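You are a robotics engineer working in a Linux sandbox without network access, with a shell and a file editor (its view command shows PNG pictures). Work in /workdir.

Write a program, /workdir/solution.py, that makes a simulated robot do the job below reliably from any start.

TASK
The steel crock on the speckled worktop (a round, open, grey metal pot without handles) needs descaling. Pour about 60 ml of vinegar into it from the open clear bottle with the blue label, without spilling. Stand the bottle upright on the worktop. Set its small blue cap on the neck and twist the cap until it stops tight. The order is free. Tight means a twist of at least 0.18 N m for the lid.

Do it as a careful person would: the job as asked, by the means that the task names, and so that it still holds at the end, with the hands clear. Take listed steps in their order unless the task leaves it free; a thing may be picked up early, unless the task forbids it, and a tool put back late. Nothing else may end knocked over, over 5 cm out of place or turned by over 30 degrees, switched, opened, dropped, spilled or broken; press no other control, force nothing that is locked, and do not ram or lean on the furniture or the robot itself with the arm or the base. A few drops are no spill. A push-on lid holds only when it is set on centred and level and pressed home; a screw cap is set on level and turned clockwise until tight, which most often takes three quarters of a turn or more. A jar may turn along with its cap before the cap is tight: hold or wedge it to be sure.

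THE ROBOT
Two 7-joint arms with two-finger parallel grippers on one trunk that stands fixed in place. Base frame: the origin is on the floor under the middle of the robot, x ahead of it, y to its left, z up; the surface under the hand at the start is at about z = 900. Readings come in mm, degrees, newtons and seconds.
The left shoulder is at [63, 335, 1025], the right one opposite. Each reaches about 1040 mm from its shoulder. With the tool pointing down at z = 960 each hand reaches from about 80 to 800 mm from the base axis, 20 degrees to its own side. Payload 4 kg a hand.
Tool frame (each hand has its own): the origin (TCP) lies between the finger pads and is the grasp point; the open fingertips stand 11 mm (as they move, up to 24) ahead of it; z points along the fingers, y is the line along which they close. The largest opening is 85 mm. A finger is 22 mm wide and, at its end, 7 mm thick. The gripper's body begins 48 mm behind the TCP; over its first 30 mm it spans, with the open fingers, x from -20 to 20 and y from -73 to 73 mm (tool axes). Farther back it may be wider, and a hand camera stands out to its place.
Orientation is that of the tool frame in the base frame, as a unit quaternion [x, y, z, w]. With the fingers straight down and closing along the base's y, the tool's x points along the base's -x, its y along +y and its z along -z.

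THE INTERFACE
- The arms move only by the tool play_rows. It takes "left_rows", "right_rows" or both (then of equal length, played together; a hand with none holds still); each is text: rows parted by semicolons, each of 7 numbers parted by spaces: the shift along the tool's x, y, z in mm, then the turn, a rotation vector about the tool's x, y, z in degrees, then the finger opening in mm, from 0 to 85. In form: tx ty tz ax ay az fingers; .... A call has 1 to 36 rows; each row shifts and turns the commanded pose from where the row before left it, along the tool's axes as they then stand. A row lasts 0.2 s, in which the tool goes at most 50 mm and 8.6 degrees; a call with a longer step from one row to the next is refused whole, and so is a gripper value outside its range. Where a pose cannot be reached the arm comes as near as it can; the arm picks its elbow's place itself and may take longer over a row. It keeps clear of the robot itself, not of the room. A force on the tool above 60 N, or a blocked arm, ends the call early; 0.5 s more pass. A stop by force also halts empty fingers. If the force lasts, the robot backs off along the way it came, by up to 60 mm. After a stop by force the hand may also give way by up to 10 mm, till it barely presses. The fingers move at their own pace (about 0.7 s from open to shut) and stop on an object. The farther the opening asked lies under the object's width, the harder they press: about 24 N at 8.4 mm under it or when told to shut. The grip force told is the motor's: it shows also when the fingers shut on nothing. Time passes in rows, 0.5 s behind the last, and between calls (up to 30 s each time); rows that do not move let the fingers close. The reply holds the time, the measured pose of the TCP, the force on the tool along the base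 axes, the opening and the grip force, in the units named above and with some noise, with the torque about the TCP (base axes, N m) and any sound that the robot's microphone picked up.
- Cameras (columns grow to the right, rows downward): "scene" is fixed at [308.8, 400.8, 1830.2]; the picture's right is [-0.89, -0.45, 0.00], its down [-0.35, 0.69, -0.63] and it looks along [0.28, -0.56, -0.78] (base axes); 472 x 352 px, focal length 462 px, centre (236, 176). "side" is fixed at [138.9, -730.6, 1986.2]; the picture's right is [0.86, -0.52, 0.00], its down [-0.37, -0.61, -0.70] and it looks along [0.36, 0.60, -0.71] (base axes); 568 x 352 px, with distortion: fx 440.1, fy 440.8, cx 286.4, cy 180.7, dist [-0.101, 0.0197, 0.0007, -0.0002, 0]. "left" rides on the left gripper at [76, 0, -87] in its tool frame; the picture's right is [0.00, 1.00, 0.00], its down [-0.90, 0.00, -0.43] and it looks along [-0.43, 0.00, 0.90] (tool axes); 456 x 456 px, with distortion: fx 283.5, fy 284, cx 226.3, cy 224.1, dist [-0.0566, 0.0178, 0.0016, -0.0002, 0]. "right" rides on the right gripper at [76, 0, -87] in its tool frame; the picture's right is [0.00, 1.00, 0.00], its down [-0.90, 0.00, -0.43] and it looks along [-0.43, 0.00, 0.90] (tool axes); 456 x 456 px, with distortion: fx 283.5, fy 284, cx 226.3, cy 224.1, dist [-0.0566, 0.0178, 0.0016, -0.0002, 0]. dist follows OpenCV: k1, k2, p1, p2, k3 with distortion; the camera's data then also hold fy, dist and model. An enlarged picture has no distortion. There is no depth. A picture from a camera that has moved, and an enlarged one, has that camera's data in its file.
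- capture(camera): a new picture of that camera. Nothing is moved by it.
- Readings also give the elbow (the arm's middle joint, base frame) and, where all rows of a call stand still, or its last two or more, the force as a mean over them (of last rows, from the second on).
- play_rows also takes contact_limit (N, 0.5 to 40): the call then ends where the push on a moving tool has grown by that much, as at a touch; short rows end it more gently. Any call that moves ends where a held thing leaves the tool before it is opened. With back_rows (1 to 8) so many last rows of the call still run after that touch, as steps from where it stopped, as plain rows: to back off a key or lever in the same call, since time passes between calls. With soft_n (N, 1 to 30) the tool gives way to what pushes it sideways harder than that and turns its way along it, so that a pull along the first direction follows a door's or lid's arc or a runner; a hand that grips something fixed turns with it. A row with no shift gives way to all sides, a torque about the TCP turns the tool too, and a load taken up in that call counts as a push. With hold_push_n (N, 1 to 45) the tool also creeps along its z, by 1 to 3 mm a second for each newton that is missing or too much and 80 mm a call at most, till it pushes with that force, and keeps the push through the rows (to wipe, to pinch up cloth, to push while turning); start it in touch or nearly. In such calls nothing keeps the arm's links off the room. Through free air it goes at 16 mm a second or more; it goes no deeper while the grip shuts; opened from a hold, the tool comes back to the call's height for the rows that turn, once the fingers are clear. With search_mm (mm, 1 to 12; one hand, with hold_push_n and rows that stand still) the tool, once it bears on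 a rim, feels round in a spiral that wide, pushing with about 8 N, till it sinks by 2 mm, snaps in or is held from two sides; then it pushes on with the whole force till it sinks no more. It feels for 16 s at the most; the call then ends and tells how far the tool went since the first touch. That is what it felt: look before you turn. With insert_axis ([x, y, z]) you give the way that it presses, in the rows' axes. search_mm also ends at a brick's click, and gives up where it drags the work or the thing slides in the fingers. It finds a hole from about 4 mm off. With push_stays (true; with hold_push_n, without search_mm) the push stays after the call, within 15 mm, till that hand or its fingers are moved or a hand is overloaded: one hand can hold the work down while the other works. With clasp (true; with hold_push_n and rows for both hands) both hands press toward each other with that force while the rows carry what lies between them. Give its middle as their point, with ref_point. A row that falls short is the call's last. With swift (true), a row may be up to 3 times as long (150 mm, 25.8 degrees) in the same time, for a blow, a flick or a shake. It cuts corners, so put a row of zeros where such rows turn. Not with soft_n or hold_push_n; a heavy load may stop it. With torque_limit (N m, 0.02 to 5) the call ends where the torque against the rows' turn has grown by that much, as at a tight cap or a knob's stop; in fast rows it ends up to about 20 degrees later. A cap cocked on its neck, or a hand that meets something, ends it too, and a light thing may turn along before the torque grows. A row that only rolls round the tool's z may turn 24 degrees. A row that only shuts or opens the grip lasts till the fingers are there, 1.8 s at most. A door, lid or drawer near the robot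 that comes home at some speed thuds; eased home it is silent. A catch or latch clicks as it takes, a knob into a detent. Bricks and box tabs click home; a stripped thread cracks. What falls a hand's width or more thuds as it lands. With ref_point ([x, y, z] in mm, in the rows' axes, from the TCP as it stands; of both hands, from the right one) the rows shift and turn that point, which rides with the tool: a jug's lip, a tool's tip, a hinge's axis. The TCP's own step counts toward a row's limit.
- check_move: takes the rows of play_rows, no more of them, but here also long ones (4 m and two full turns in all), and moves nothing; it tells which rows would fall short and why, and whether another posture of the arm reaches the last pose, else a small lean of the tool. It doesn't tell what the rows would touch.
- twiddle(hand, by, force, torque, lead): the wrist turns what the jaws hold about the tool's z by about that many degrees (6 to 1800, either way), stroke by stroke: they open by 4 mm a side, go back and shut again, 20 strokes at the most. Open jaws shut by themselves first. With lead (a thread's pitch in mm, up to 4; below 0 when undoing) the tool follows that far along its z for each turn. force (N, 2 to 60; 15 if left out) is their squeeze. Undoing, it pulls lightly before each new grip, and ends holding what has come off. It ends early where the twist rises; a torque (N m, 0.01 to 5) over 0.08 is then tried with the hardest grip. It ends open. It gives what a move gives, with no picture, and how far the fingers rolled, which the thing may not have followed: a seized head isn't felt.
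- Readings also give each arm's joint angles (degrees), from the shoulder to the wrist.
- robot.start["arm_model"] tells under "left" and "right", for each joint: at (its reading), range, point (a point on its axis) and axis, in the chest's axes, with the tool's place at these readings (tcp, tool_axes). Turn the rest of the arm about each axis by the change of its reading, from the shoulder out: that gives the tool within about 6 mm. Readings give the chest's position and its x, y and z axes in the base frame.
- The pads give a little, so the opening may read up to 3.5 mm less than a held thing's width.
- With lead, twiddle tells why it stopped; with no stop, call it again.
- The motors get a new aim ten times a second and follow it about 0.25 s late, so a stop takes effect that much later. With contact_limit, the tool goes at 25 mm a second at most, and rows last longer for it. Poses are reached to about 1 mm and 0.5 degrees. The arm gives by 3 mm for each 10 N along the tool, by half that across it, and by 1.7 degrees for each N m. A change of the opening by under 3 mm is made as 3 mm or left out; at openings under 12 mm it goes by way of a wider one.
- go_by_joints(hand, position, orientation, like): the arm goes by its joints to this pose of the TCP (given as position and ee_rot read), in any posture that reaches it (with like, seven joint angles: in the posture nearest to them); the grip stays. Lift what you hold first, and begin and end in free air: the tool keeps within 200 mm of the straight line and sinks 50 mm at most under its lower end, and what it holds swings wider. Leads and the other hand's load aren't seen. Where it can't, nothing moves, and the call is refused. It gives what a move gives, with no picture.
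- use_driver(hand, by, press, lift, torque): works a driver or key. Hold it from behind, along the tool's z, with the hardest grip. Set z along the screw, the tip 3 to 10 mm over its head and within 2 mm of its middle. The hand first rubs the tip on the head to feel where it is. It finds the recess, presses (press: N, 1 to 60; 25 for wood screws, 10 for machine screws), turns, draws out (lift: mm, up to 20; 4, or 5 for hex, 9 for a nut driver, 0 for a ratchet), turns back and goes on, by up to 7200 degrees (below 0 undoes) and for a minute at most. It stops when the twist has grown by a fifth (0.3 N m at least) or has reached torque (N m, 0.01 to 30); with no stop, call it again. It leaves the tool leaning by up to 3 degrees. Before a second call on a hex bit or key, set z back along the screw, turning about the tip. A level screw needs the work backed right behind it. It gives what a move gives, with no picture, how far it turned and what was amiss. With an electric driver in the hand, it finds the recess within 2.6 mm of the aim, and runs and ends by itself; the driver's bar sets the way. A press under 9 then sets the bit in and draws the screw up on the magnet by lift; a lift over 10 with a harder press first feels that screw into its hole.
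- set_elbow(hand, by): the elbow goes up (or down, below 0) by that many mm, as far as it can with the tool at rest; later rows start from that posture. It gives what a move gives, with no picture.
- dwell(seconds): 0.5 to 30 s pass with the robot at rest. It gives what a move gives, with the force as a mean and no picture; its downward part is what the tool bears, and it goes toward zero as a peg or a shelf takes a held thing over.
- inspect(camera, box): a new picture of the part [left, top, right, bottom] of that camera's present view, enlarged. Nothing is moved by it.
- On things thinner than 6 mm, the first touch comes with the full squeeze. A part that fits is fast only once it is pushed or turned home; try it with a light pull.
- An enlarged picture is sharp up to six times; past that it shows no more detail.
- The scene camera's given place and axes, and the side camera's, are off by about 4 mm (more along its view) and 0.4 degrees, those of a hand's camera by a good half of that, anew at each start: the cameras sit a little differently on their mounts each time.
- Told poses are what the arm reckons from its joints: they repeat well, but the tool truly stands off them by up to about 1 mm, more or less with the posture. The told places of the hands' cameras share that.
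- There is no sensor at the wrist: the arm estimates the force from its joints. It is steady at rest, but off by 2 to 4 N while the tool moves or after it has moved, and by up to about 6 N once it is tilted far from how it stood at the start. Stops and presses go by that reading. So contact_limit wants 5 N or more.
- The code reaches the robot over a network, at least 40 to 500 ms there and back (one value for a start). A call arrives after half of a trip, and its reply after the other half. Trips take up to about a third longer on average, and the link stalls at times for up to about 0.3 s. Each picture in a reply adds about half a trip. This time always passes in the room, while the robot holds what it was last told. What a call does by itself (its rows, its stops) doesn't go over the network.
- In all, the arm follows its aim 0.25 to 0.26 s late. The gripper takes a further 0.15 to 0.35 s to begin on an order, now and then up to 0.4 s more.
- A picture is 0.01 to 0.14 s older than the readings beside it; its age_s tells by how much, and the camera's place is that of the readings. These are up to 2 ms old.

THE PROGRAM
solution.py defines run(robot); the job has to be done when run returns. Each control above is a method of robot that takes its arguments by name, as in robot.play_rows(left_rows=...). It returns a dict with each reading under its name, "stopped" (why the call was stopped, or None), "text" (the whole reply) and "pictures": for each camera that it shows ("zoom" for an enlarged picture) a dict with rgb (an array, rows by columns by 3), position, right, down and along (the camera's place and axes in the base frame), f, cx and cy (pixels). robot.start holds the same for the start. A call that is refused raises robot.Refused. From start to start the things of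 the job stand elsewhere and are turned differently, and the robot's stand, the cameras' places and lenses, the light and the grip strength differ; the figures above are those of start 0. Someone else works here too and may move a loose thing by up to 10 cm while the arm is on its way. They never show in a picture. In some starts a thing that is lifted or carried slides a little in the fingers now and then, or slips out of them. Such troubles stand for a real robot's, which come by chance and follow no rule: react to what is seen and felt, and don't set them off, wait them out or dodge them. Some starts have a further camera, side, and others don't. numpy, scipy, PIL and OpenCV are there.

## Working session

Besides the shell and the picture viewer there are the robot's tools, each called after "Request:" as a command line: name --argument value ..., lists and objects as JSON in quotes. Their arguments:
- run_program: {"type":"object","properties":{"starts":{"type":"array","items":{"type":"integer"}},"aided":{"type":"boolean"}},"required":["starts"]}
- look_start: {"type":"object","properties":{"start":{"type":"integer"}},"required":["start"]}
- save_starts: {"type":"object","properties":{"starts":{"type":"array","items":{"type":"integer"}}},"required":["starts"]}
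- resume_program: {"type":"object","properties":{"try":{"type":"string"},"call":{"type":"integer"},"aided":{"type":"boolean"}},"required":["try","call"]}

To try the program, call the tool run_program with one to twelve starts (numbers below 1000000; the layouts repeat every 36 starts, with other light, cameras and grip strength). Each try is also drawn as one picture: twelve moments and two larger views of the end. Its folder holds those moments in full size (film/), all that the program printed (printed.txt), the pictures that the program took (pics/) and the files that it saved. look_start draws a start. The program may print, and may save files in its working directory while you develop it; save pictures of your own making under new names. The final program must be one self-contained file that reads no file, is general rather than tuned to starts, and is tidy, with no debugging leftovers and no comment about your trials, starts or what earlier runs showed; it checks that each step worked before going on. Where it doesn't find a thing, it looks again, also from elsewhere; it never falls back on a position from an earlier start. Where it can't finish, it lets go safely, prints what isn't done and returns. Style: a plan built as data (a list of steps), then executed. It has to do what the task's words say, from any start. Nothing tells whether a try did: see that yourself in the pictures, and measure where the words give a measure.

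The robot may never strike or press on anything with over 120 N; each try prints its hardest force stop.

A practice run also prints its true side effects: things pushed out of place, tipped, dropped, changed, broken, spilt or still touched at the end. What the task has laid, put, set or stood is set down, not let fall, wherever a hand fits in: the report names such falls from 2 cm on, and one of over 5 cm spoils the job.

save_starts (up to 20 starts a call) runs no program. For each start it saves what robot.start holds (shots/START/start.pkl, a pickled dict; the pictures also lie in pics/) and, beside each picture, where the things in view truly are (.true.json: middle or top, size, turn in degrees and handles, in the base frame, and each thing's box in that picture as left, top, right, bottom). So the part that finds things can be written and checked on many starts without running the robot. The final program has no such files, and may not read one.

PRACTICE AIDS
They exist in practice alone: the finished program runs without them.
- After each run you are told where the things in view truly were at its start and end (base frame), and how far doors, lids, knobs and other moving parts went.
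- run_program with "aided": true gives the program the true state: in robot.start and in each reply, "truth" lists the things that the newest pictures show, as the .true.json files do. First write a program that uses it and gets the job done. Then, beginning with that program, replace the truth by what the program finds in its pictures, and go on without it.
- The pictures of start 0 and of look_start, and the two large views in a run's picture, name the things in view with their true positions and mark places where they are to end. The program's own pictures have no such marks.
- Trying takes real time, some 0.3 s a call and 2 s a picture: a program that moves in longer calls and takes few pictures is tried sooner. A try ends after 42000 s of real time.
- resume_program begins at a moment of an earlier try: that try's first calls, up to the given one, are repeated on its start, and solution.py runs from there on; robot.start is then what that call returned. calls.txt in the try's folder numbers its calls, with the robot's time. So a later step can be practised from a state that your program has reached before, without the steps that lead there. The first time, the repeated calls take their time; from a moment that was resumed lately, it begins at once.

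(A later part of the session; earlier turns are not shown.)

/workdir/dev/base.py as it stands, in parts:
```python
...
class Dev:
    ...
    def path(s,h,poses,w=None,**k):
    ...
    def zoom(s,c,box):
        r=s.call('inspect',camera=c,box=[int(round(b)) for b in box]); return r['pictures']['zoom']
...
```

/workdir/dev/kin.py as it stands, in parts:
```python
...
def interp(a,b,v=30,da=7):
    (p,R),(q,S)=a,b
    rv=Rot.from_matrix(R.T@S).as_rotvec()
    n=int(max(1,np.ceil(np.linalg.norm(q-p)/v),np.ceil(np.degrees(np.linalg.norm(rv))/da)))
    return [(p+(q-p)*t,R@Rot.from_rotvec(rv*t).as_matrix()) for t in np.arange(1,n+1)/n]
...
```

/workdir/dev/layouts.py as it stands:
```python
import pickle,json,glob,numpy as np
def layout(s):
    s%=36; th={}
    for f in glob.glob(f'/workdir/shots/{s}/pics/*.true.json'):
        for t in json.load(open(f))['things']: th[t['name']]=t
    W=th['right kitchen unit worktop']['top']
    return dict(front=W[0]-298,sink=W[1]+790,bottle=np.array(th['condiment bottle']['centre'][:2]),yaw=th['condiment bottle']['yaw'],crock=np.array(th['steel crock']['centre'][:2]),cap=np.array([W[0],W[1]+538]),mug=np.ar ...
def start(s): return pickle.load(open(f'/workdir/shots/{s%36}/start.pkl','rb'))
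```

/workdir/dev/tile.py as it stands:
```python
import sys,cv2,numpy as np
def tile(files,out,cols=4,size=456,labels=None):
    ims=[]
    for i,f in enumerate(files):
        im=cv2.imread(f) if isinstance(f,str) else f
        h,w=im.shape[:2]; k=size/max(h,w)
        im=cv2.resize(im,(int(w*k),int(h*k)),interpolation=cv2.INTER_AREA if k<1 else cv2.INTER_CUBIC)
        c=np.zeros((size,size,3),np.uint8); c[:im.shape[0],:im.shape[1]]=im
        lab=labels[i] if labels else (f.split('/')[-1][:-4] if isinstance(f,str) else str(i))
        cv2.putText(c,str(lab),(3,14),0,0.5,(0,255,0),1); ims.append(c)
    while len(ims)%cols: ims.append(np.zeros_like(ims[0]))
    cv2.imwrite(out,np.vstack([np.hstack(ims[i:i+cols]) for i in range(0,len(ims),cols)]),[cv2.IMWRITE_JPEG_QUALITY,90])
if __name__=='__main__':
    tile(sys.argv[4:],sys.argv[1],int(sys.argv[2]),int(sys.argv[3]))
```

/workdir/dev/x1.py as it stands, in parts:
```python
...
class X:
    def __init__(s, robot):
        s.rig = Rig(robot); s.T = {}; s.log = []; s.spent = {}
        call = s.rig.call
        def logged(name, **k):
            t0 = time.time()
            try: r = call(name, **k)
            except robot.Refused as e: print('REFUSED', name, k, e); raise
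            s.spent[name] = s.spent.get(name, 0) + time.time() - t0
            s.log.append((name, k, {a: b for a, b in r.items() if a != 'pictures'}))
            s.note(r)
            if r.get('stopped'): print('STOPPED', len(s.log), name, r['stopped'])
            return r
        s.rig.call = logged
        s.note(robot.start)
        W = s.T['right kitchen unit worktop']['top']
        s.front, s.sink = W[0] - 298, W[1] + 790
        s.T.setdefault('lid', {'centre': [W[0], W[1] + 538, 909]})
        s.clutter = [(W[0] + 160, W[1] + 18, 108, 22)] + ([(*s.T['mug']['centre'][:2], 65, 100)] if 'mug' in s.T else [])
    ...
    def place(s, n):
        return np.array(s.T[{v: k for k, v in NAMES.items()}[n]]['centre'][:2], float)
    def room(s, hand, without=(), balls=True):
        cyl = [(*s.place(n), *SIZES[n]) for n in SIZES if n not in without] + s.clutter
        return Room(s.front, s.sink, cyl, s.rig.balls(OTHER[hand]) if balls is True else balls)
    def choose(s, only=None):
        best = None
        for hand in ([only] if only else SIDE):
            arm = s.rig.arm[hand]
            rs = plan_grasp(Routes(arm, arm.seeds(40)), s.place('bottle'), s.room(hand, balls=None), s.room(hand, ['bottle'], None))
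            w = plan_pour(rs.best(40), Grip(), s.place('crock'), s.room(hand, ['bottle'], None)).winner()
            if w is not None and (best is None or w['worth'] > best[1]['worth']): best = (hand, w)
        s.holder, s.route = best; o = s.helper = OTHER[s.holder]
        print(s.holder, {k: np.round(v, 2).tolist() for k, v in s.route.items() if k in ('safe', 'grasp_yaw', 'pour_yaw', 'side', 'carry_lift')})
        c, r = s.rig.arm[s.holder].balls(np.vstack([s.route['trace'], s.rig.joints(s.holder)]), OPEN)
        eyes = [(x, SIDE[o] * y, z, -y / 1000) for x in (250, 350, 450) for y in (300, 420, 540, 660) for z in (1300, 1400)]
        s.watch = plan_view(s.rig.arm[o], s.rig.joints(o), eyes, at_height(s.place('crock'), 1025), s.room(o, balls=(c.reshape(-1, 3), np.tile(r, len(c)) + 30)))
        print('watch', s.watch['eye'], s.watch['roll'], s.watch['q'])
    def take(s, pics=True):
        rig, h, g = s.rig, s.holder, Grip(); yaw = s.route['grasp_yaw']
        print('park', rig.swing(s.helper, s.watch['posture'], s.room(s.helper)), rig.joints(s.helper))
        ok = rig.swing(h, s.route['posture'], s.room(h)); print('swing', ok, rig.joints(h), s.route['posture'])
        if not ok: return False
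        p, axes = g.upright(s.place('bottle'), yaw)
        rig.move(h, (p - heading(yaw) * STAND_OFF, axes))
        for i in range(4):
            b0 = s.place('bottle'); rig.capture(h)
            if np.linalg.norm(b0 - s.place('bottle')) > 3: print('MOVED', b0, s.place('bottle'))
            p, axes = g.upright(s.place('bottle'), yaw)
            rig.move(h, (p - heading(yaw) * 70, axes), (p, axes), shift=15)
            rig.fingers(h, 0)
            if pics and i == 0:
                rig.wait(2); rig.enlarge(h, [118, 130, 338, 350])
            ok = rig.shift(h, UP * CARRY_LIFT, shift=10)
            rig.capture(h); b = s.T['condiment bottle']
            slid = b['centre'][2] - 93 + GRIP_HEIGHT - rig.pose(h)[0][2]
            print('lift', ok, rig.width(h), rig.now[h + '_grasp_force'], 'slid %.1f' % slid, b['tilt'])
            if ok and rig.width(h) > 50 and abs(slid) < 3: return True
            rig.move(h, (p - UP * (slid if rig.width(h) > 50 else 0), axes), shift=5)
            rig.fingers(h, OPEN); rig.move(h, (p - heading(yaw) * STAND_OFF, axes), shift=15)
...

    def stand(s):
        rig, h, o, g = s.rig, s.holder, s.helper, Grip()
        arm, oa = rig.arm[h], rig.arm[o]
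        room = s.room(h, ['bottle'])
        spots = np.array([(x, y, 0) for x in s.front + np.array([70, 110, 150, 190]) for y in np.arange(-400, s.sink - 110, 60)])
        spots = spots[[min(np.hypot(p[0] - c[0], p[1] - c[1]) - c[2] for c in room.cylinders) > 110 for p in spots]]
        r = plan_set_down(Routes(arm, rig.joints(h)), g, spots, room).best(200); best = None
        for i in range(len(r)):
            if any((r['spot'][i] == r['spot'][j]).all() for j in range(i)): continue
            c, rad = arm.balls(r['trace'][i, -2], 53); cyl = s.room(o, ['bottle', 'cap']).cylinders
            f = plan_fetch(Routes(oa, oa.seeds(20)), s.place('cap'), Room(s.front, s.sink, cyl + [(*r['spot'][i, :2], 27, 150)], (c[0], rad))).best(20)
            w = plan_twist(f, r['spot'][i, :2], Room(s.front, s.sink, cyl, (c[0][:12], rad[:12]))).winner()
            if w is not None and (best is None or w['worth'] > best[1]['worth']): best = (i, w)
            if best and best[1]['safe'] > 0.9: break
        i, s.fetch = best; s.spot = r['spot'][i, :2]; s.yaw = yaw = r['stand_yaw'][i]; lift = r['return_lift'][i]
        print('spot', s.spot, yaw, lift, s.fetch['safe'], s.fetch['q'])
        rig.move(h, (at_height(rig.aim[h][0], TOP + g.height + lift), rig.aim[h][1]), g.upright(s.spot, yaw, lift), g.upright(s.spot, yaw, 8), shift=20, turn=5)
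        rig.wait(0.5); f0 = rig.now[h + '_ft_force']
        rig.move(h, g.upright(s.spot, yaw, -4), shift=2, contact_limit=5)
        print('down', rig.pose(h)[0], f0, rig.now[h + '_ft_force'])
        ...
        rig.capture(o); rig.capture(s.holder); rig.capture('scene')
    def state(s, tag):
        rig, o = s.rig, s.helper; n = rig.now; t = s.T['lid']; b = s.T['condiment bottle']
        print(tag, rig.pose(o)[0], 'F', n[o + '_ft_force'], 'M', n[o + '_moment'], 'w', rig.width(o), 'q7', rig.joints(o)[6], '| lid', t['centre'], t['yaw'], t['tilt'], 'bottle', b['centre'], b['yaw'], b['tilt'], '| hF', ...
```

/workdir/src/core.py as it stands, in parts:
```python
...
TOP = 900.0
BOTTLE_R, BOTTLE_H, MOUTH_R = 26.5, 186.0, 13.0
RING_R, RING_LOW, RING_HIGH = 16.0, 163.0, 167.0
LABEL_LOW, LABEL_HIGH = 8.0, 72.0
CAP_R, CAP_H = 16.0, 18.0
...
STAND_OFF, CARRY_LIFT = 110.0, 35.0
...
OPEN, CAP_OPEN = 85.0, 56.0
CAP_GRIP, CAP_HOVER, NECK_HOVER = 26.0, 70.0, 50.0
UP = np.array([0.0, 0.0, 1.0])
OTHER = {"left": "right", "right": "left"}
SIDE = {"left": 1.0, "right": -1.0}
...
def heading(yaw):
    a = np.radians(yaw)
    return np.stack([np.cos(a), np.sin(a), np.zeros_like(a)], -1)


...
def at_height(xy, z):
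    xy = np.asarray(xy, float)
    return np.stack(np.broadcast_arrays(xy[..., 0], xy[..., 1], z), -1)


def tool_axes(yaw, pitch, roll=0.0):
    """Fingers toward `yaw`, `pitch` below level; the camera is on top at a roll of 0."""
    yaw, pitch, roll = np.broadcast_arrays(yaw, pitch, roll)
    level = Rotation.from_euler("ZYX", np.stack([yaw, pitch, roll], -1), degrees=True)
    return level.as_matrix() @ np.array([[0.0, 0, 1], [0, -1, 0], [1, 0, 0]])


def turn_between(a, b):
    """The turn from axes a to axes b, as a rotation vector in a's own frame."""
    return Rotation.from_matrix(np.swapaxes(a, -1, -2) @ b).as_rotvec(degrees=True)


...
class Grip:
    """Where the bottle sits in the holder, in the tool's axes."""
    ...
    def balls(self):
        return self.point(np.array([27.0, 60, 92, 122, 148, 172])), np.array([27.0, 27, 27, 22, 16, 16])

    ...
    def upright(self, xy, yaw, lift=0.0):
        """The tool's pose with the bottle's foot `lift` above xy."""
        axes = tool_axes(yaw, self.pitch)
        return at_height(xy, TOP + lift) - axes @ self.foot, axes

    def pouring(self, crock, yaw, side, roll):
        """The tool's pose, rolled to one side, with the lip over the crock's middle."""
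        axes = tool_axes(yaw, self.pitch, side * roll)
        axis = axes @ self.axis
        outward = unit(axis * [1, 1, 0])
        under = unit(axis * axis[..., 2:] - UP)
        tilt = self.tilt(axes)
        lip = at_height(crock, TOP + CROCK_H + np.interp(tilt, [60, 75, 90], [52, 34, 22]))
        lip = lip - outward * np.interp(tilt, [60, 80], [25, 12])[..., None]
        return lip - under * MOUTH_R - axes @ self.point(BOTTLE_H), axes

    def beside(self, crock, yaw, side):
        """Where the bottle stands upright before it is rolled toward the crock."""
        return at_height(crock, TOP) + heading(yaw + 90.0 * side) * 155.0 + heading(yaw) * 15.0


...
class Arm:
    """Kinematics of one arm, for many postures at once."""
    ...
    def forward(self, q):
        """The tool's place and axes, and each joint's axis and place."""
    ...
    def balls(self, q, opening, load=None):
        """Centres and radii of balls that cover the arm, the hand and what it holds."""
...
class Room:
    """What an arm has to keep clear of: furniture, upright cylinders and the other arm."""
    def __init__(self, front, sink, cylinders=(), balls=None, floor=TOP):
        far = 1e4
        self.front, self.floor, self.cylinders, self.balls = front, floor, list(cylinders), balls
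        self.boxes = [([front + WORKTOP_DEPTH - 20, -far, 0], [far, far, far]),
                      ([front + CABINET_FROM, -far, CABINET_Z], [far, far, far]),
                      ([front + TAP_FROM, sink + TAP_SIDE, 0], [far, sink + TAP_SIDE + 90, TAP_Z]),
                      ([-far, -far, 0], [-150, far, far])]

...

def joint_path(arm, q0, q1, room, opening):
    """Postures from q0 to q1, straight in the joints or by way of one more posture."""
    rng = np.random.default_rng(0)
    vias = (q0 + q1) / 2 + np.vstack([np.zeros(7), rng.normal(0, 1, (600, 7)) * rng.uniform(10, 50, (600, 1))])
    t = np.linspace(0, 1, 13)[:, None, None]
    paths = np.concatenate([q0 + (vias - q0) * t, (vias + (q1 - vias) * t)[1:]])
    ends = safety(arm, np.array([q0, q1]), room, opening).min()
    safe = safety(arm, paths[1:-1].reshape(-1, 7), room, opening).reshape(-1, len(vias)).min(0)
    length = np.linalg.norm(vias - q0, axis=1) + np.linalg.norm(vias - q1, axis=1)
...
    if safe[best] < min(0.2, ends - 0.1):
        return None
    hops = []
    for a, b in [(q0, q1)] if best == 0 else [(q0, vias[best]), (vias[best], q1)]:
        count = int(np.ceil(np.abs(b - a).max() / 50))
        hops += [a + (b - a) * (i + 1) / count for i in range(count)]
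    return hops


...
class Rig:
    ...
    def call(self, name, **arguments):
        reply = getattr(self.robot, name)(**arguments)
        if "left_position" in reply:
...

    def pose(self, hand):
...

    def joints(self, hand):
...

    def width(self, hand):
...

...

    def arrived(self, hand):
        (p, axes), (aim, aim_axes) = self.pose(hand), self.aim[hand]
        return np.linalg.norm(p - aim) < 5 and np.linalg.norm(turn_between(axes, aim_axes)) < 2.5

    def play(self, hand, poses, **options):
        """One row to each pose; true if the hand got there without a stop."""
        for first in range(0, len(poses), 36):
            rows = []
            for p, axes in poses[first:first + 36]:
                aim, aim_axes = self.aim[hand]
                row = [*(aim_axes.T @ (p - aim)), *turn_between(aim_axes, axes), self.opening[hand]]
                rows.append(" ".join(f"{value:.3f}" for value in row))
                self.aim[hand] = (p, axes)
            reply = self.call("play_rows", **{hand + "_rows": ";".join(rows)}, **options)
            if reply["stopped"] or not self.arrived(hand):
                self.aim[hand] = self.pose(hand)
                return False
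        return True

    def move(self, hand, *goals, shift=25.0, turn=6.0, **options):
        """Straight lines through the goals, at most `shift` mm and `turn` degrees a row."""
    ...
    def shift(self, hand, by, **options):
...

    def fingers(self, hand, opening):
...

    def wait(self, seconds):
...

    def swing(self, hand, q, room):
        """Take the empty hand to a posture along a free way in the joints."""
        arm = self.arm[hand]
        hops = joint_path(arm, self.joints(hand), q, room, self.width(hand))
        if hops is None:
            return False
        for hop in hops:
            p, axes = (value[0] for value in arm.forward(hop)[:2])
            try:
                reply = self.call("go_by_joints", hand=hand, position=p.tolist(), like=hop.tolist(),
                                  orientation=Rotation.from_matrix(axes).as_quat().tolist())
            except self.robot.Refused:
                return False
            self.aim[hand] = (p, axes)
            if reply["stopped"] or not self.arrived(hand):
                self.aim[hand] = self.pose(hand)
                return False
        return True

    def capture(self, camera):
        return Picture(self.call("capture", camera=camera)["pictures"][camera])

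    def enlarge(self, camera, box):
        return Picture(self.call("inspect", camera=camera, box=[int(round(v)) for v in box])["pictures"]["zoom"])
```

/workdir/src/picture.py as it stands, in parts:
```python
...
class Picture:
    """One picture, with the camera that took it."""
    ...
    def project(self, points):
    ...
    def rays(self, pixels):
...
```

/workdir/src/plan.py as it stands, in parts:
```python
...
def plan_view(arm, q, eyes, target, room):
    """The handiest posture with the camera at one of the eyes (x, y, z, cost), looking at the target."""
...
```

View /workdir/v/a.jpg

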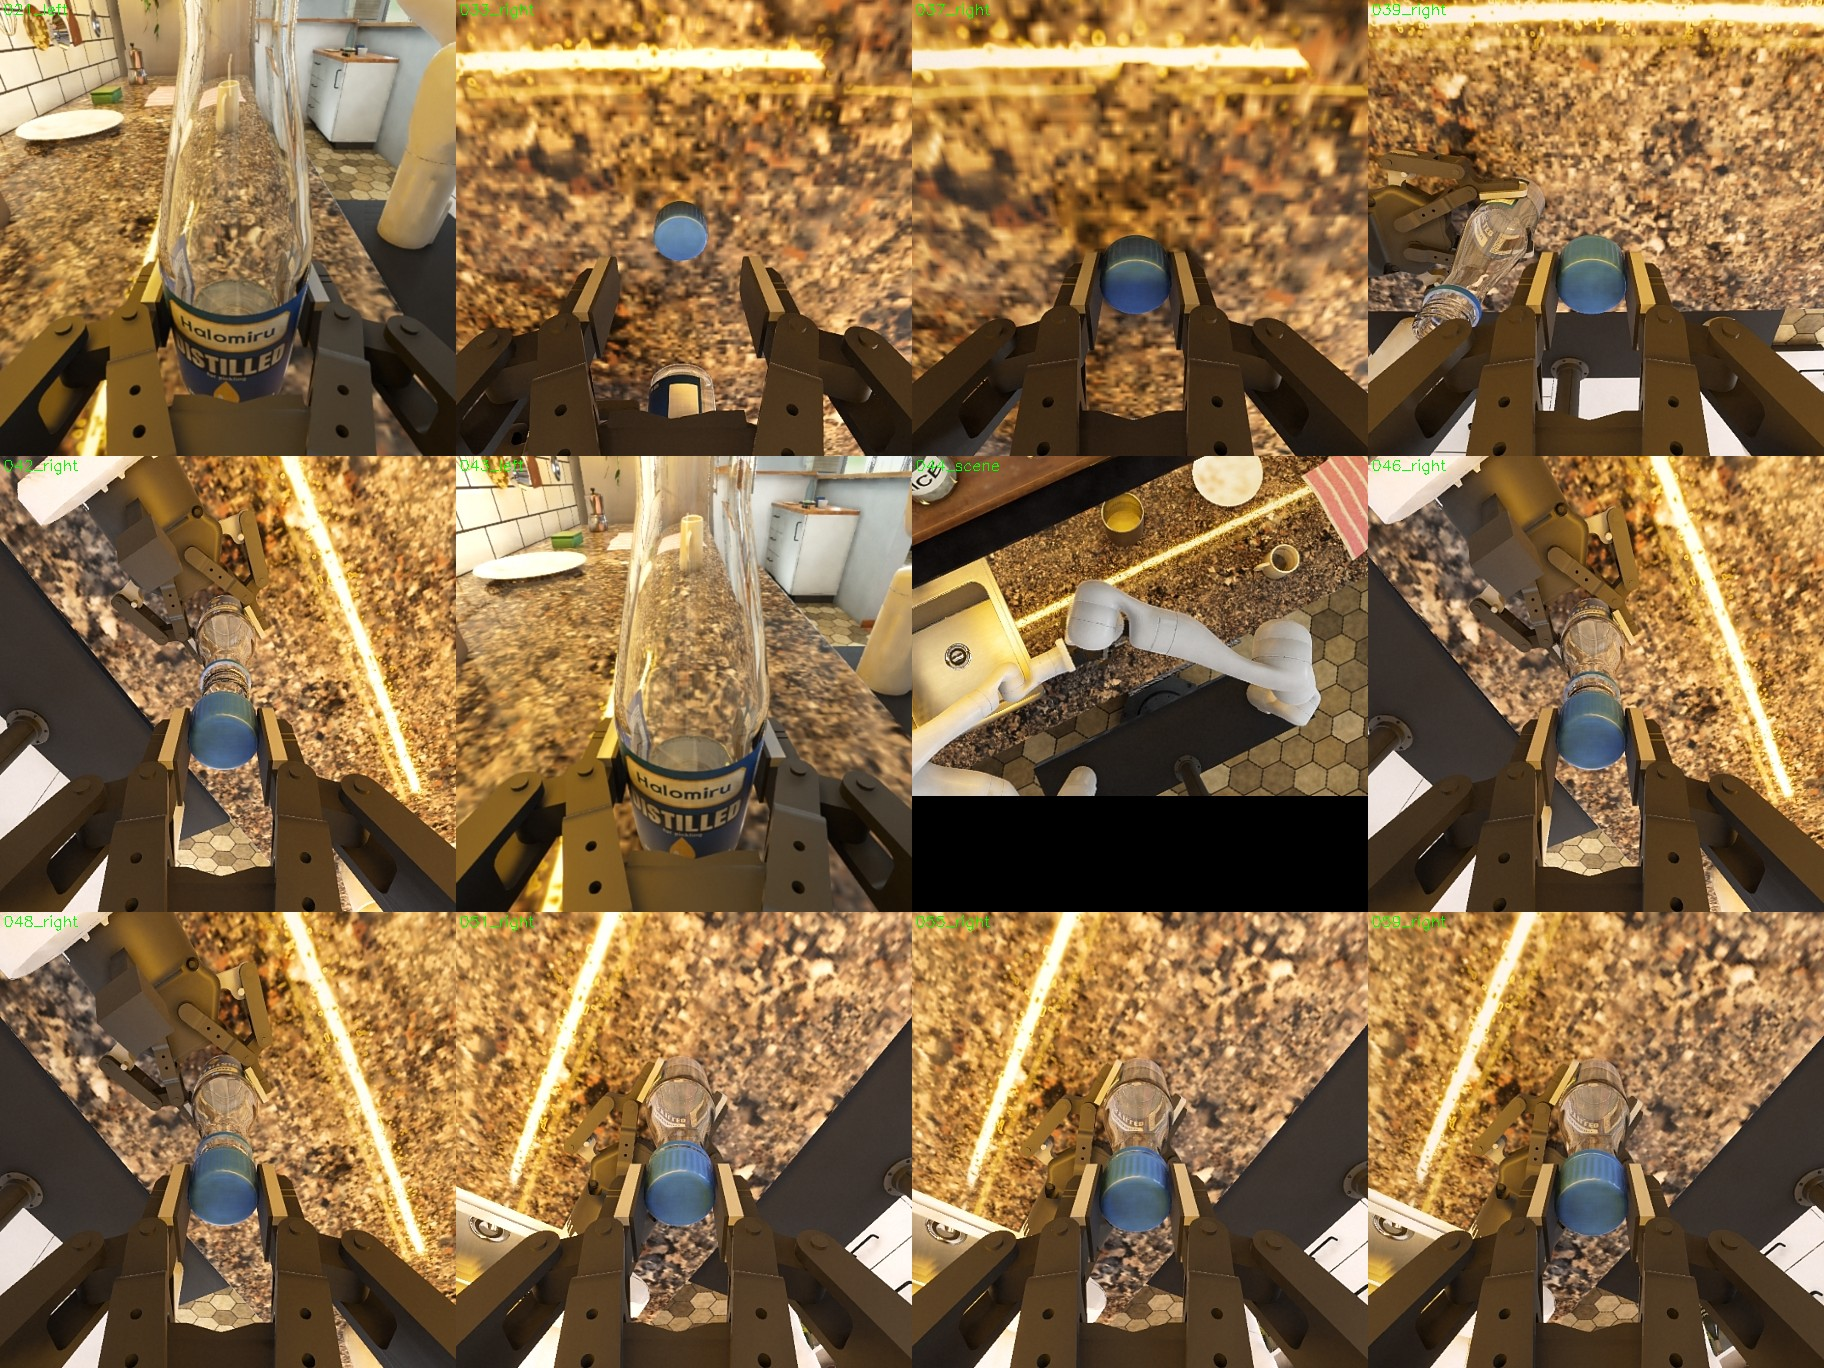

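```bash
cd /workdir; cat > dev/lib.py <<'EOF'
import sys,json,glob,pickle,time,cv2,numpy as np
sys.path.insert(0,'/workdir/dev')
from layouts import *
from tile import tile
import os
for _f in ('core','picture','vision','plan'):
    if os.path.exists(f'/workdir/src/{_f}.py'): exec(compile(open(f'/workdir/src/{_f}.py').read(),_f,'exec'))
np.set_printoptions(precision=1,suppress=True,linewidth=200)
def load(f):
    d=json.load(open(f[:-4]+'.json')); d['rgb']=cv2.imread(f)[...,::-1]; return Picture(d)
def bgr(p): return np.ascontiguousarray(p.rgb[...,::-1])
def draw(im,p,pts,col=(0,255,0),closed=False):
    cv2.polylines(im,[np.round(p.project(pts)*16).astype(np.int32)],closed,col,1,cv2.LINE_AA,4)
def meet(*pairs):
    A=np.zeros((3,3));b=np.zeros(3)
    for p,u in pairs:
        r=p.rays(u);M=np.eye(3)-np.outer(r,r);A+=M;b+=M@p.position
    return np.linalg.solve(A,b)
EOF
cat runs/014_start2054/pics/042_right.json; echo; python3 - <<'EOF'
import sys; sys.path.insert(0,'/workdir/dev')
from lib import *
d='runs/014_start2054/pics/'
a,b,c=load(d+'042_right.png'),load(d+'051_right.png'),load(d+'044_scene.png')
print(meet((a,[28,274]),(b,[892-456,1185-912]),(c,np.array([276,312])*472/456)))
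st=start(3); arm=Arm(st,'right')
for q in ([75.4,-57.2,110.6,80.3,-41.9,95.2,101.1],[81.1,-58,61.2,53.9,-18.6,30.5,96.4],[86.1,33.1,-26.6,114.3,-103.4,-103.5,29.8],[77.3,-50.9,120.1,77.9,-44.3,100.3,104.5]):
    print(arm.forward(q)[3][0,[3,5,6]].ravel(),arm.forward(q)[0])
tile([sorted(glob.glob(f'runs/014_start{s}/pics/*zoom.png'))[k] for k in (0,-1) for s in (90037,252111,432043,720009,844429,972014,11284)],'v/a.jpg',7,270)
EOF
```

```text
{"position": [467.9, 86.0, 1222.6], "right": [0.8654, -0.5012, 0.003], "down": [-0.4534, -0.7802, 0.4309], "along": [-0.2136, -0.3744, -0.9023], "f": 283.5, "cx": 226.3, "cy": 224.1, "fy": 284.0, "dist": [-0.0566, 0.0178, 0.0016, -0.0002, 0], "model": "radial", "age_s": 0.035}
[-42.9   7.5 755.3]
[ -14.8 -672.5 1257.9  242.8 -843.4 1200.1  326.5 -699.6 1218.5] [[ 397.6 -577.5 1234. ]]
[  13.8 -680.8 1252.6  216.7 -803.  1459.4  351.5 -786.1 1557.2] [[ 466.  -771.7 1640.2]]
[  81.6 -103.5 1379.   -42.4   47.  1132.4  122.4   47.  1103.4] [[ 262.4   46.9 1078.8]]
[   3.6 -648.3 1294.6  234.3 -848.9 1220.9  321.6 -706.1 1223.5] [[ 395.7 -584.9 1225.5]]
```

View /workdir/v/a.jpg

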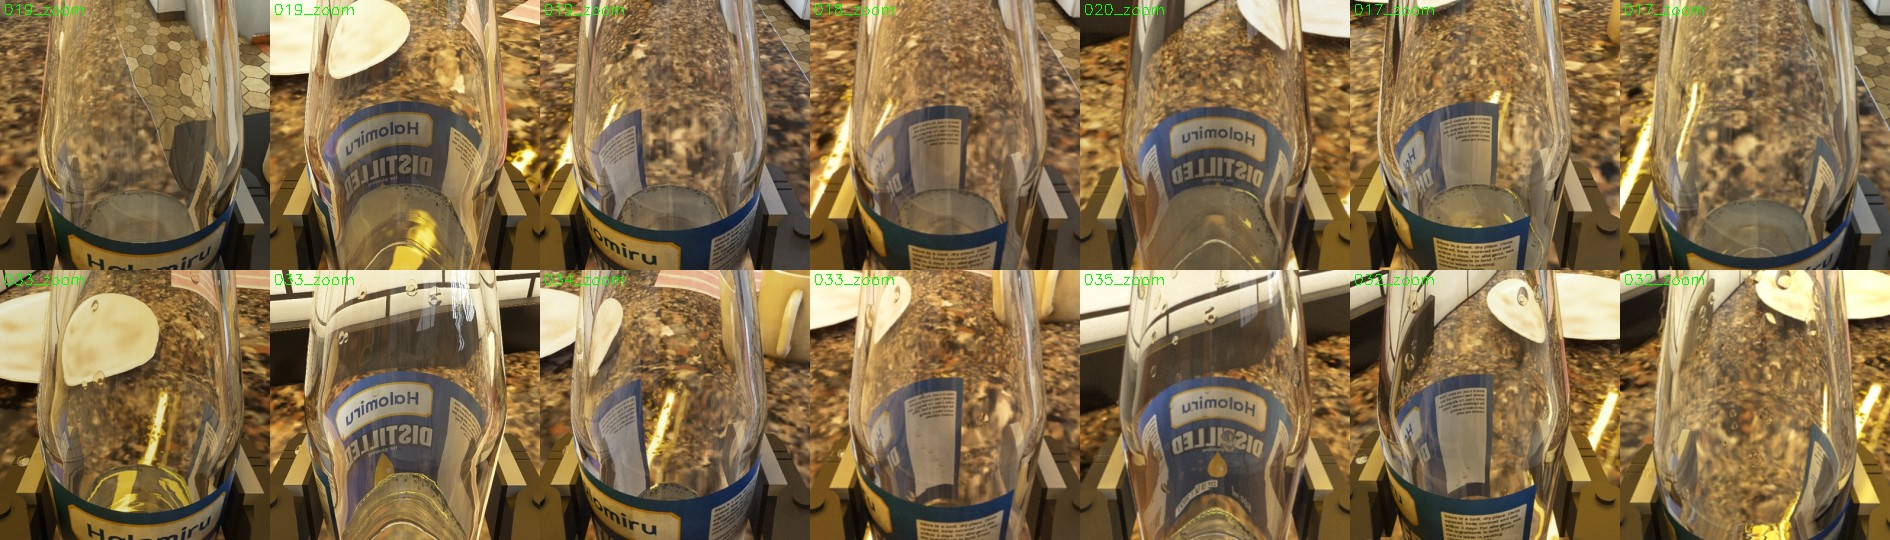

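```bash
cd /workdir; cat > dev/slips.py <<'EOF'
import sys; sys.path.insert(0,'/workdir/dev')
from lib import *
for r in sys.argv[1:]:
    s=int(r.split('start')[-1].strip('/')); L=layout(s); print(r); last=None
    for i,(n,k,v) in enumerate(pickle.load(open(r+'/log.pkl','rb'))):
        T={t['name']:t for t in v.get('truth') or []}; out=''
        for h in SIDE:
            if h+'_position' not in v: continue
            p=np.array(v[h+'_position']); A=Rotation.from_quat(v[h+'_ee_rot']).as_matrix(); w=v[h+'_width']
            for name,lo,hi in (('condiment bottle',45,55),('lid',25,34)):
                if name in T and lo<w<hi and v[h+'_grasp_force']>5:
                    d=A.T@(T[name]['centre']-p)
                    if np.linalg.norm(d)<100: out+=f" {name[:4]} {d} tilt {T[name]['tilt']} z {p[2]:.0f} F {v[h+'_ft_force']}"
        if out and n=='capture': print(' ',i+1,v['t'],n,out)
EOF
python3 dev/slips.py runs/014_start35976 runs/014_start7312 | cut -c1-170 | head -24; python3 - <<'EOF'
import sys; sys.path.insert(0,'/workdir/dev')
from lib import *
for r in sorted(glob.glob('runs/01[0234]_*')):
    s=int(r.split('start')[-1]); L=layout(s)
    for n,k,v in pickle.load(open(r+'/log.pkl','rb')):
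        T={t['name']:t for t in v.get('truth') or []}
        if n=='capture' and 'condiment bottle' in T and k['camera']=='left':
            print(s,np.array(T['condiment bottle']['centre'][:2])-L['bottle'],end='; '); break
print()
for i,(n,k,v) in enumerate(pickle.load(open('runs/014_start35976/log.pkl','rb'))):
    if 10<i<24: print(i+1,n,v['t'],v['right_position'],v['right_ft_force'],v['right_width'],[t['centre'] for t in v['truth'] if 'bottle' in t['name']])
EOF
```

```text
runs/014_start35976
runs/014_start7312
133 [0. 0.]; 169 [0. 0.]; 205 [0. 0.]; 25 [0. 0.]; 61 [0. 0.]; 97 [0. 0.]; 1 [0. 0.]; 0 [0. 0.]; 2 [0. 0.]; 3 [0. 0.]; 4 [0. 0.]; 11284 [0. 0.]; 2054 [0. 0.]; 252111 [0. 0.]; 35976 [-61.  -4.]; 396 [0. 0.]; 432043 [0. 0.]; 720009 [0. 0.]; 7312 [0. 0.]; 844429 [0. 0.]; 90037 [0. 0.]; 972014 [0. 0.]; 
12 dwell 33.4 [545.4, 144.6, 958.0] [-4.6, 1.9, 2.1] 52.0 [[545.0, 145.0, 993.0], [720.0, 670.0, 1660.0]]Traceback (most recent call last):
  File "<stdin>", line 11, in <module>
KeyError: 't'
```

```bash
cd /workdir; cat > dev/slips.py <<'EOF'
import sys; sys.path.insert(0,'/workdir/dev')
from lib import *
for r in sys.argv[1:]:
    print(r); last={}; v0=None
    for i,(n,k,v) in enumerate(pickle.load(open(r+'/log.pkl','rb'))):
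        T={t['name']:t for t in v.get('truth') or []}
        if 'left_position' in v: v0=v
        if v0 is None: continue
        for h in SIDE:
            p=np.array(v0[h+'_position']); A=Rotation.from_quat(v0[h+'_ee_rot']).as_matrix(); w=v0[h+'_width']
            for name,lo,hi in (('condiment bottle',20,55),('lid',5,34)):
                if name in T and lo<w<hi and v0[h+'_grasp_force']>5:
                    d=A.T@(T[name]['centre']-p)
                    if np.linalg.norm(d)<70 and np.linalg.norm(d-last.get((h,name),99))>2:
                        last[h,name]=d; print(' ',i+1,v0['t'],n,h,name[:4],d,'tilt',T[name]['tilt'],'z %.0f'%p[2],'w',w,v0[h+'_ft_force'],v.get('stopped') or '')
EOF
python3 dev/slips.py runs/014_start* | cut -c1-170 | grep -v "^runs" -B1 | head -50
```

```text
runs/014_start11284
  11 28.2 play_rows left cond [34.6  1.3 -5.8] tilt 0 z 958 w 51.2 [-0.9, -1.8, 3.3] 
  17 41.1 play_rows left cond [29.7  0.8 -6.2] tilt 82 z 1048 w 50.4 [0.5, -2.2, -3.5] 
  22 65.5 dwell left cond [27.4  1.3 -6.1] tilt 1 z 993 w 50.4 [1.1, -4.9, -1.4] 
  25 72.1 play_rows left cond [18.1  0.1 -6.2] tilt 121 z 1089 w 50.4 [0.3, -2.9, -2.1] 
runs/014_start2054
  12 33.0 play_rows left cond [34.5  1.  -6.1] tilt 0 z 958 w 51.7 [-2.5, 0.9, 0.5] 
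  27 57.5 play_rows right lid [ 0.3  0.3 17.3] tilt 0 z 926 w 31.5 [2.0, -0.8, 0.4] 
  41 76.1 play_rows right lid [-0.7 -0.4 15.3] tilt 0 z 1098 w 31.2 [1.5, -0.2, 1.1] 
  44 84.3 play_rows right lid [-0.5 -0.1 12.1] tilt 0 z 1094 w 31.2 [1.4, -0.8, -0.2] 
runs/014_start252111
  11 29.2 play_rows left cond [34.8  0.7 -5.7] tilt 0 z 958 w 51.5 [-3.0, -0.1, -0.1] 
runs/014_start35976
  11 30.7 play_rows right cond [34.4 -0.5 -6.5] tilt 0 z 958 w 52.0 [-4.4, 2.3, 1.8] 
  16 38.3 play_rows right cond [11.4 -0.5 10.9] tilt 0 z 983 w 51.2 [-4.5, 2.4, 24.0] 
  18 41.0 play_rows right cond [15.5 -1.   9. ] tilt 1 z 981 w 51.2 [-3.7, 3.2, -3.3] stopped in row 4 (right hand): the force on the tool changed by as much as was asked
  27 58.7 play_rows left lid [-0.3  0.7 17.5] tilt 0 z 926 w 31.6 [0.6, 0.5, -0.3] 
  41 79.2 play_rows left lid [-0.8 -0.1 14.5] tilt 0 z 1098 w 31.2 [0.4, -0.1, -0.5] 
  44 89.8 play_rows left lid [ 0.3  0.7 12.5] tilt 0 z 1094 w 31.6 [-0.4, 0.9, -0.3] 
runs/014_start396
  11 27.3 play_rows left cond [34.4 -0.3 -6.3] tilt 0 z 958 w 51.7 [-0.5, 1.0, 0.9] 
  27 55.5 play_rows right lid [ 0.   0.1 17.3] tilt 0 z 926 w 31.6 [0.1, 0.6, 0.2] 
  39 96.8 twiddle left cond [ 30.5  -0.4 -26.1] tilt 26 z 958 w 50.8 [-1.2, -0.6, -0.2] the grip shut on nothing
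runs/014_start432043
  12 31.8 play_rows left cond [34.4  0.2 -6.3] tilt 0 z 958 w 51.2 [2.1, -0.4, 2.2] 
--
runs/014_start720009
  11 29.8 play_rows left cond [34.5  0.3 -6.2] tilt 0 z 958 w 51.7 [2.4, 1.0, -1.3] 
runs/014_start7312
  12 32.2 play_rows left cond [34.2  0.1 -5.6] tilt 0 z 958 w 51.8 [-2.3, -1.0, 2.0] 
  28 61.9 play_rows right lid [-0.1 -0.2 17.2] tilt 0 z 926 w 31.3 [1.5, -0.4, -0.1] 
  32 71.1 play_rows right lid [-0.2  1.  13.8] tilt 0 z 1137 w 31.3 [1.3, 1.5, 0.1] 
runs/014_start844429
  12 33.8 play_rows left cond [34.5  0.9 -5.7] tilt 0 z 958 w 52.1 [1.1, -2.1, 1.2] 
runs/014_start90037
  12 31.0 play_rows left cond [34.7  0.  -6.4] tilt 0 z 958 w 51.5 [-0.8, -2.0, 0.0] 
  26 72.3 play_rows left cond [27.7  0.2 -3.9] tilt 122 z 1089 w 50.3 [0.1, -2.2, -2.5] 
runs/014_start972014
  11 29.1 play_rows left cond [34.3  0.2 -6.6] tilt 0 z 958 w 52.0 [-0.5, -0.6, 0.3] 
```

```bash
cd /workdir
python3 - <<'EOF'
s=open('/workdir/src/core.py').read()
s=s.replace("""                      ([-far, -far, 0], [-150, far, far])]""","""                      ([-far, -far, 0], [-150, far, far]), ([-far, -55, 0], [15, 55, far])]""")
a=s.index("def joint_path"); b=s.index("    vias = (q0")
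s=s[:a]+'''def joint_path(arm, q0, q1, room, opening, attempt=0):
    """Postures from q0 to q1, straight in the joints or by way of one more posture."""
    rng = np.random.default_rng(attempt)
'''+s[b:]
s=s.replace("    hops = []\n    for a, b in [(q0, q1)] if best == 0","    hops = []\n    for a, b in [(q0, q1)] if best == 0")
s=s.replace("    best = np.argmax(np.minimum(safe, 1.2) - length / 200)","    best = np.argmax(np.minimum(safe, 1.2) - np.abs(length - length[0] - 40 * attempt) / 200)")
a=s.index("    def swing("); b=s.index("    def capture(")
s=s[:a]+'''    def hop(self, hand, q):
        p, axes = (value[0] for value in self.arm[hand].forward(q)[:2])
        try:
            reply = self.call("go_by_joints", hand=hand, position=p.tolist(), like=q.tolist(),
                              orientation=Rotation.from_matrix(axes).as_quat().tolist())
        except self.robot.Refused:
            return False
        self.aim[hand] = (p, axes)
        return self.settled(hand, reply)

    def swing(self, hand, q, room):
        """Take the empty hand to a posture along a free way in the joints."""
        for attempt in range(3):
            hops = joint_path(self.arm[hand], self.joints(hand), q, room, self.width(hand), attempt)
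            if hops and all(self.hop(hand, hop) for hop in hops):
                return True
        return False

'''+s[b:]
a=s.index("    def arrived("); b=s.index("    def play(")
s=s[:a]+'''    def settled(self, hand, reply):
        """Whether the hand has reached its aim; if not, it goes on from where it is."""
        (p, axes), (aim, aim_axes) = self.pose(hand), self.aim[hand]
        if reply["stopped"] or np.linalg.norm(p - aim) > 5 or np.linalg.norm(turn_between(axes, aim_axes)) > 2.5:
            self.aim[hand] = (p, axes)
            return False
        return True

'''+s[b:]
s=s.replace('''            reply = self.call("play_rows", **{hand + "_rows": ";".join(rows)}, **options)
            if reply["stopped"] or not self.arrived(hand):
                self.aim[hand] = self.pose(hand)
                return False
''','''            if not self.settled(hand, self.call("play_rows", **{hand + "_rows": ";".join(rows)}, **options)):
                return False
''')
s=s.replace('''    def enlarge(self, camera, box):
''','''    def close_up(self, picture, camera, target, radius):
        """An enlarged picture of what lies within `radius` of a point; the camera has not moved."""
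        half = np.clip(radius * picture.focal[0] / ((target - picture.position) @ picture.axes[2]), 36, 200)
        middle = np.clip(picture.project(target), half, picture.size - half)
        return self.enlarge(camera, [*(middle - half), *(middle + half)])

    def enlarge(self, camera, box):
''')
s=s.replace("LABEL_LOW, LABEL_HIGH = 8.0, 72.0","LABEL_LOW, LABEL_HIGH = 10.0, 84.0")
s=s.replace("np.interp(tilt, [60, 80], [25, 12])","np.interp(tilt, [60, 80], [22, 9])")
open('/workdir/src/core.py','w').write(s)
s=open('/workdir/dev/x1.py').read()
s=s.replace("for y in (300, 420, 540, 660)","for y in (300, 420, 540)")
s=s.replace("        p, axes = g.upright(s.place('bottle'), yaw)\n        rig.move(h, (p - heading(yaw) * STAND_OFF, axes))\n","        p, axes = g.upright(s.place('bottle'), yaw)\n        pic = s.shot('above', h); s.zoom('above_ring', pic, h, at_height(s.place('bottle'), TOP + 165), 45)\n        rig.move(h, (p - heading(yaw) * STAND_OFF, axes))\n")
s=s.replace("b0 = s.place('bottle'); rig.capture(h)","b0 = s.place('bottle'); s.shot('before', h)")
s=s.replace("""            if pics and i == 0:
                rig.wait(2); rig.enlarge(h, [118, 130, 338, 350])
""","            s.held('gripped')\n")
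s=s.replace("rig.capture(h); b = s.T['condiment bottle']","s.held('lifted'); b = s.T['condiment bottle']")
s=s.replace("    def save(s): print({k: round(v) for k, v in s.spent.items()}); pickle.dump(s.log, open('log.pkl', 'wb'))",
"""    def save(s): pickle.dump(s.log, open('log.pkl', 'wb')); pickle.dump(s.pics, open('pics.pkl', 'wb'))
    def keep(s, tag, cam, pic):
        s.pics.append(dict(tag=tag, cam=cam, pic=dict(pic.__dict__), T=dict(s.T), now={a: b for a, b in s.rig.now.items() if a != 'pictures'})); return pic
    def shot(s, tag, cam): return s.keep(tag, cam, s.rig.capture(cam))
    def zoom(s, tag, pic, cam, P, r): return s.keep(tag, cam, s.rig.close_up(pic, cam, P, r))
    def held(s, tag): return s.keep(tag, s.holder, s.rig.enlarge(s.holder, [108, 110, 348, 350]))""")
s=s.replace("s.log = []; s.spent = {}","s.log = []; s.spent = {}; s.pics = []")
a=s.index("        rig.move(h, (at_height(rig.aim[h][0], TOP + g.height + lift)"); b=s.index("    def state(")
s=s[:a]+'''        rig.move(h, (at_height(rig.aim[h][0], TOP + g.height + lift), rig.aim[h][1]), g.upright(s.spot, yaw, lift), g.upright(s.spot, yaw, CARRY_LIFT), shift=20, turn=5)
        s.held('over_spot'); f0 = rig.now[h + '_ft_force']
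        rig.move(h, g.upright(s.spot, yaw, -5), shift=2, contact_limit=6)
        print('down %.1f' % (rig.pose(h)[0][2] - TOP - g.height), f0, rig.now[h + '_ft_force'])
        rig.fingers(h, 66); rig.move(h, g.upright(s.spot, yaw)); rig.fingers(h, 0); s.held('stood')
    def pick(s):
        rig, o, w = s.rig, s.helper, s.fetch
        rig.fingers(o, CAP_OPEN)
        if not rig.swing(o, w['posture'], s.room(o)): print('NO SWING'); return False
        axes = tool_axes(w['cap_yaw'], 90.)
        s.shot('cap_above', o)
        rig.move(o, (at_height(s.place('cap'), TOP + CAP_HOVER), axes)); pic = s.shot('cap_hover', o)
        s.zoom('cap_hover_z', pic, o, at_height(s.place('cap'), TOP + 9), 40)
        rig.move(o, (at_height(s.place('cap'), TOP + CAP_GRIP), axes), shift=10)
        rig.fingers(o, 0); s.keep('cap_gripped', o, rig.enlarge(o, [146, 170, 306, 330]))
        rig.move(o, (at_height(s.place('cap'), TOP + CAP_HOVER), axes), (w['above'], axes), shift=15)
        s.neck_axes = tool_axes(w['neck_yaw'], 90.)
        rig.move(o, (at_height(w['above'], TOP + BOTTLE_H + NECK_HOVER), axes), (at_height(s.place('bottle'), TOP + BOTTLE_H + NECK_HOVER), s.neck_axes), shift=20)
        s.shot('neck_hover', o); s.keep('neck_hover_z', o, rig.enlarge(o, [146, 170, 306, 330]))
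        return rig.width(o) > 28
'''+s[b:]
open('/workdir/dev/x1.py','w').write(s)
EOF
cat > dev/e7.py <<'EOF'

def survey(x):
    rig = x.rig
    for h in SIDE: x.keep('start', h, Picture(rig.robot.start['pictures'][h]))
    for h in SIDE:
        eyes = [(ex, SIDE[h] * y, z, abs(ex - 350) / 500 + abs(y - 170) / 500 + abs(z - 1380) / 500) for ex in (300, 350) for y in (170, 260) for z in (1330, 1380)]
        w = plan_view(rig.arm[h], rig.joints(h), eyes, np.array([730, SIDE[h] * 170, 900.]), Room(282, 170, [], rig.balls(OTHER[h]), 1090))
        ok = w is not None and rig.swing(h, w['posture'], Room(282, 170, [], rig.balls(OTHER[h]), 1090))
        if not ok: print('no survey view', h, w is None)
    for h in SIDE:
        pic = x.shot('survey', h)
        for name, z, r in (('bottle', 93, 130), ('crock', 90, 120), ('cap', 9, 50)):
            P = at_height(x.place(name), TOP + z); u = pic.project(P)
            if (u > 20).all() and (u < 436).all() and (P[1] > 0) == (h == 'left'): x.zoom('survey_' + name, pic, h, P, r)

def brief(r): return {a: b for a, b in r.items() if not a.startswith(('left', 'right', 'chest', 'text', 'truth', 'pictures', 'stopped in', 'stopped'))}

def run(robot):
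    x = X(robot); rig = x.rig; rng = np.random.default_rng(int(x.place('bottle')[0]))
    try:
        survey(x); x.choose()
        if not x.take(): return
        h, o, g, r = x.holder, x.helper, Grip(), x.route
        crock = x.place('crock'); pose = lambda roll: g.pouring(crock, r['pour_yaw'], r['side'], np.array(float(roll)))
        side = g.upright(g.beside(crock, r['pour_yaw'], r['side']), r['pour_yaw'], r['carry_lift'])
        rig.move(h, (at_height(rig.aim[h][0], TOP + g.height + r['carry_lift']), rig.aim[h][1]), side, shift=20, turn=5)
        x.held('beside')
        rig.move(h, pose(60), shift=15, turn=4)
        pic = x.shot('watch', o); x.zoom('watch_z', pic, o, at_height(crock, TOP + 120), 130)
        rig.move(h, side, shift=15, turn=4)
        x.stand()
        if not x.pick(): return
        a = rng.uniform(0, 360); d = rng.choice([1, 2, 3.]); neck = x.place('bottle') + heading(a)[:2] * d
        rig.move(o, (at_height(neck, TOP + BOTTLE_H + 32), x.neck_axes), shift=10)
        z0 = rig.pose(o)[0][2]
        rep = rig.call('play_rows', **{o + '_rows': '0 0 0 0 0 0 0;0 0 0 0 0 0 0'}, hold_push_n=6, search_mm=4)
        x.keep('seated', o, rig.enlarge(o, [146, 170, 306, 330])); t = x.T['lid']; b = x.T['condiment bottle']
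        print('offset', d, brief(rep), 'sank %.1f' % (z0 - rig.pose(o)[0][2]), t['centre'], t['tilt'], b['centre'], b['tilt'])
        if t['centre'][2] > 1088: return
        total = 0
        for k in range(5):
            A0 = rig.pose(o)[1]
            rep = rig.call('play_rows', **{o + '_rows': ';'.join(['0 0 0 0 0 8 0'] * 15)}, hold_push_n=4, torque_limit=0.3)
            turned = turn_between(A0, rig.pose(o)[1])[2]; total += turned
            rig.wait(0.6); m0 = [rig.now[a + '_moment'][2] for a in (h, o)]
            rig.aim[o] = rig.pose(o); rig.fingers(o, 44); rig.wait(0.6); m1 = [rig.now[a + '_moment'][2] for a in (h, o)]
            x.keep('turned', o, rig.enlarge(o, [146, 170, 306, 330])); t = x.T['lid']
            print('turned %.0f' % turned, 'dM', np.subtract(m0, m1).round(2).tolist(), t['centre'], t['yaw'], x.T['condiment bottle']['yaw'])
            if rep['stopped'] and turned < 20: break
            p, A = rig.aim[o]; rig.move(o, (at_height(p, TOP + 199), A0), turn=8); rig.fingers(o, 0)
        rig.fingers(o, CAP_OPEN); rig.shift(o, UP * 40)
        rig.fingers(h, OPEN); rig.shift(h, -heading(x.yaw) * 100); x.shot('end', h)
    finally:
        x.save()
EOF
sed -i "s/if r.get('stopped'): print('STOPPED', len(s.log), name, r\['stopped'\])/if r.get('stopped') and 'asked' not in r['stopped']: print('STOPPED', len(s.log), name, r['stopped'])/; s/print('REFUSED', name, k, e)/print('REFUSED', name, np.array(k.get('like', 0)), e)/" dev/x1.py
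python3 - <<'EOF'
s=open('/workdir/dev/x1.py').read()
s=s.replace("        print('watch', s.watch['eye'], s.watch['roll'], s.watch['q'])\n","")
s=s.replace("print('park', rig.swing(s.helper, s.watch['posture'], s.room(s.helper)), rig.joints(s.helper))","if not rig.swing(s.helper, s.watch['posture'], s.room(s.helper)): print('NO PARK')")
s=s.replace("; print('swing', ok, rig.joints(h), s.route['posture'])\n        if not ok: return False","\n        if not ok: print('NO SWING'); return False")
s=s.replace("        print(s.holder, {k: np.round(v, 2).tolist() for k, v in s.route.items() if k in ('safe', 'grasp_yaw', 'pour_yaw', 'side', 'carry_lift')})\n","")
s=s.replace("        print('spot', s.spot, yaw, lift, s.fetch['safe'], s.fetch['q'])\n","")
open('/workdir/dev/x1.py','w').write(s)
EOF
cat src/core.py src/picture.py src/plan.py dev/x1.py dev/e7.py > solution.py; python3 -c "import solution"; python3 -c "
print([s+36*k for s,k in zip((6,8,11,13,17,20,21,22,24,26,33,34),range(30,42))])"
```

```text
[1086, 1124, 1163, 1201, 1241, 1280, 1317, 1354, 1392, 1430, 1473, 1510]
```

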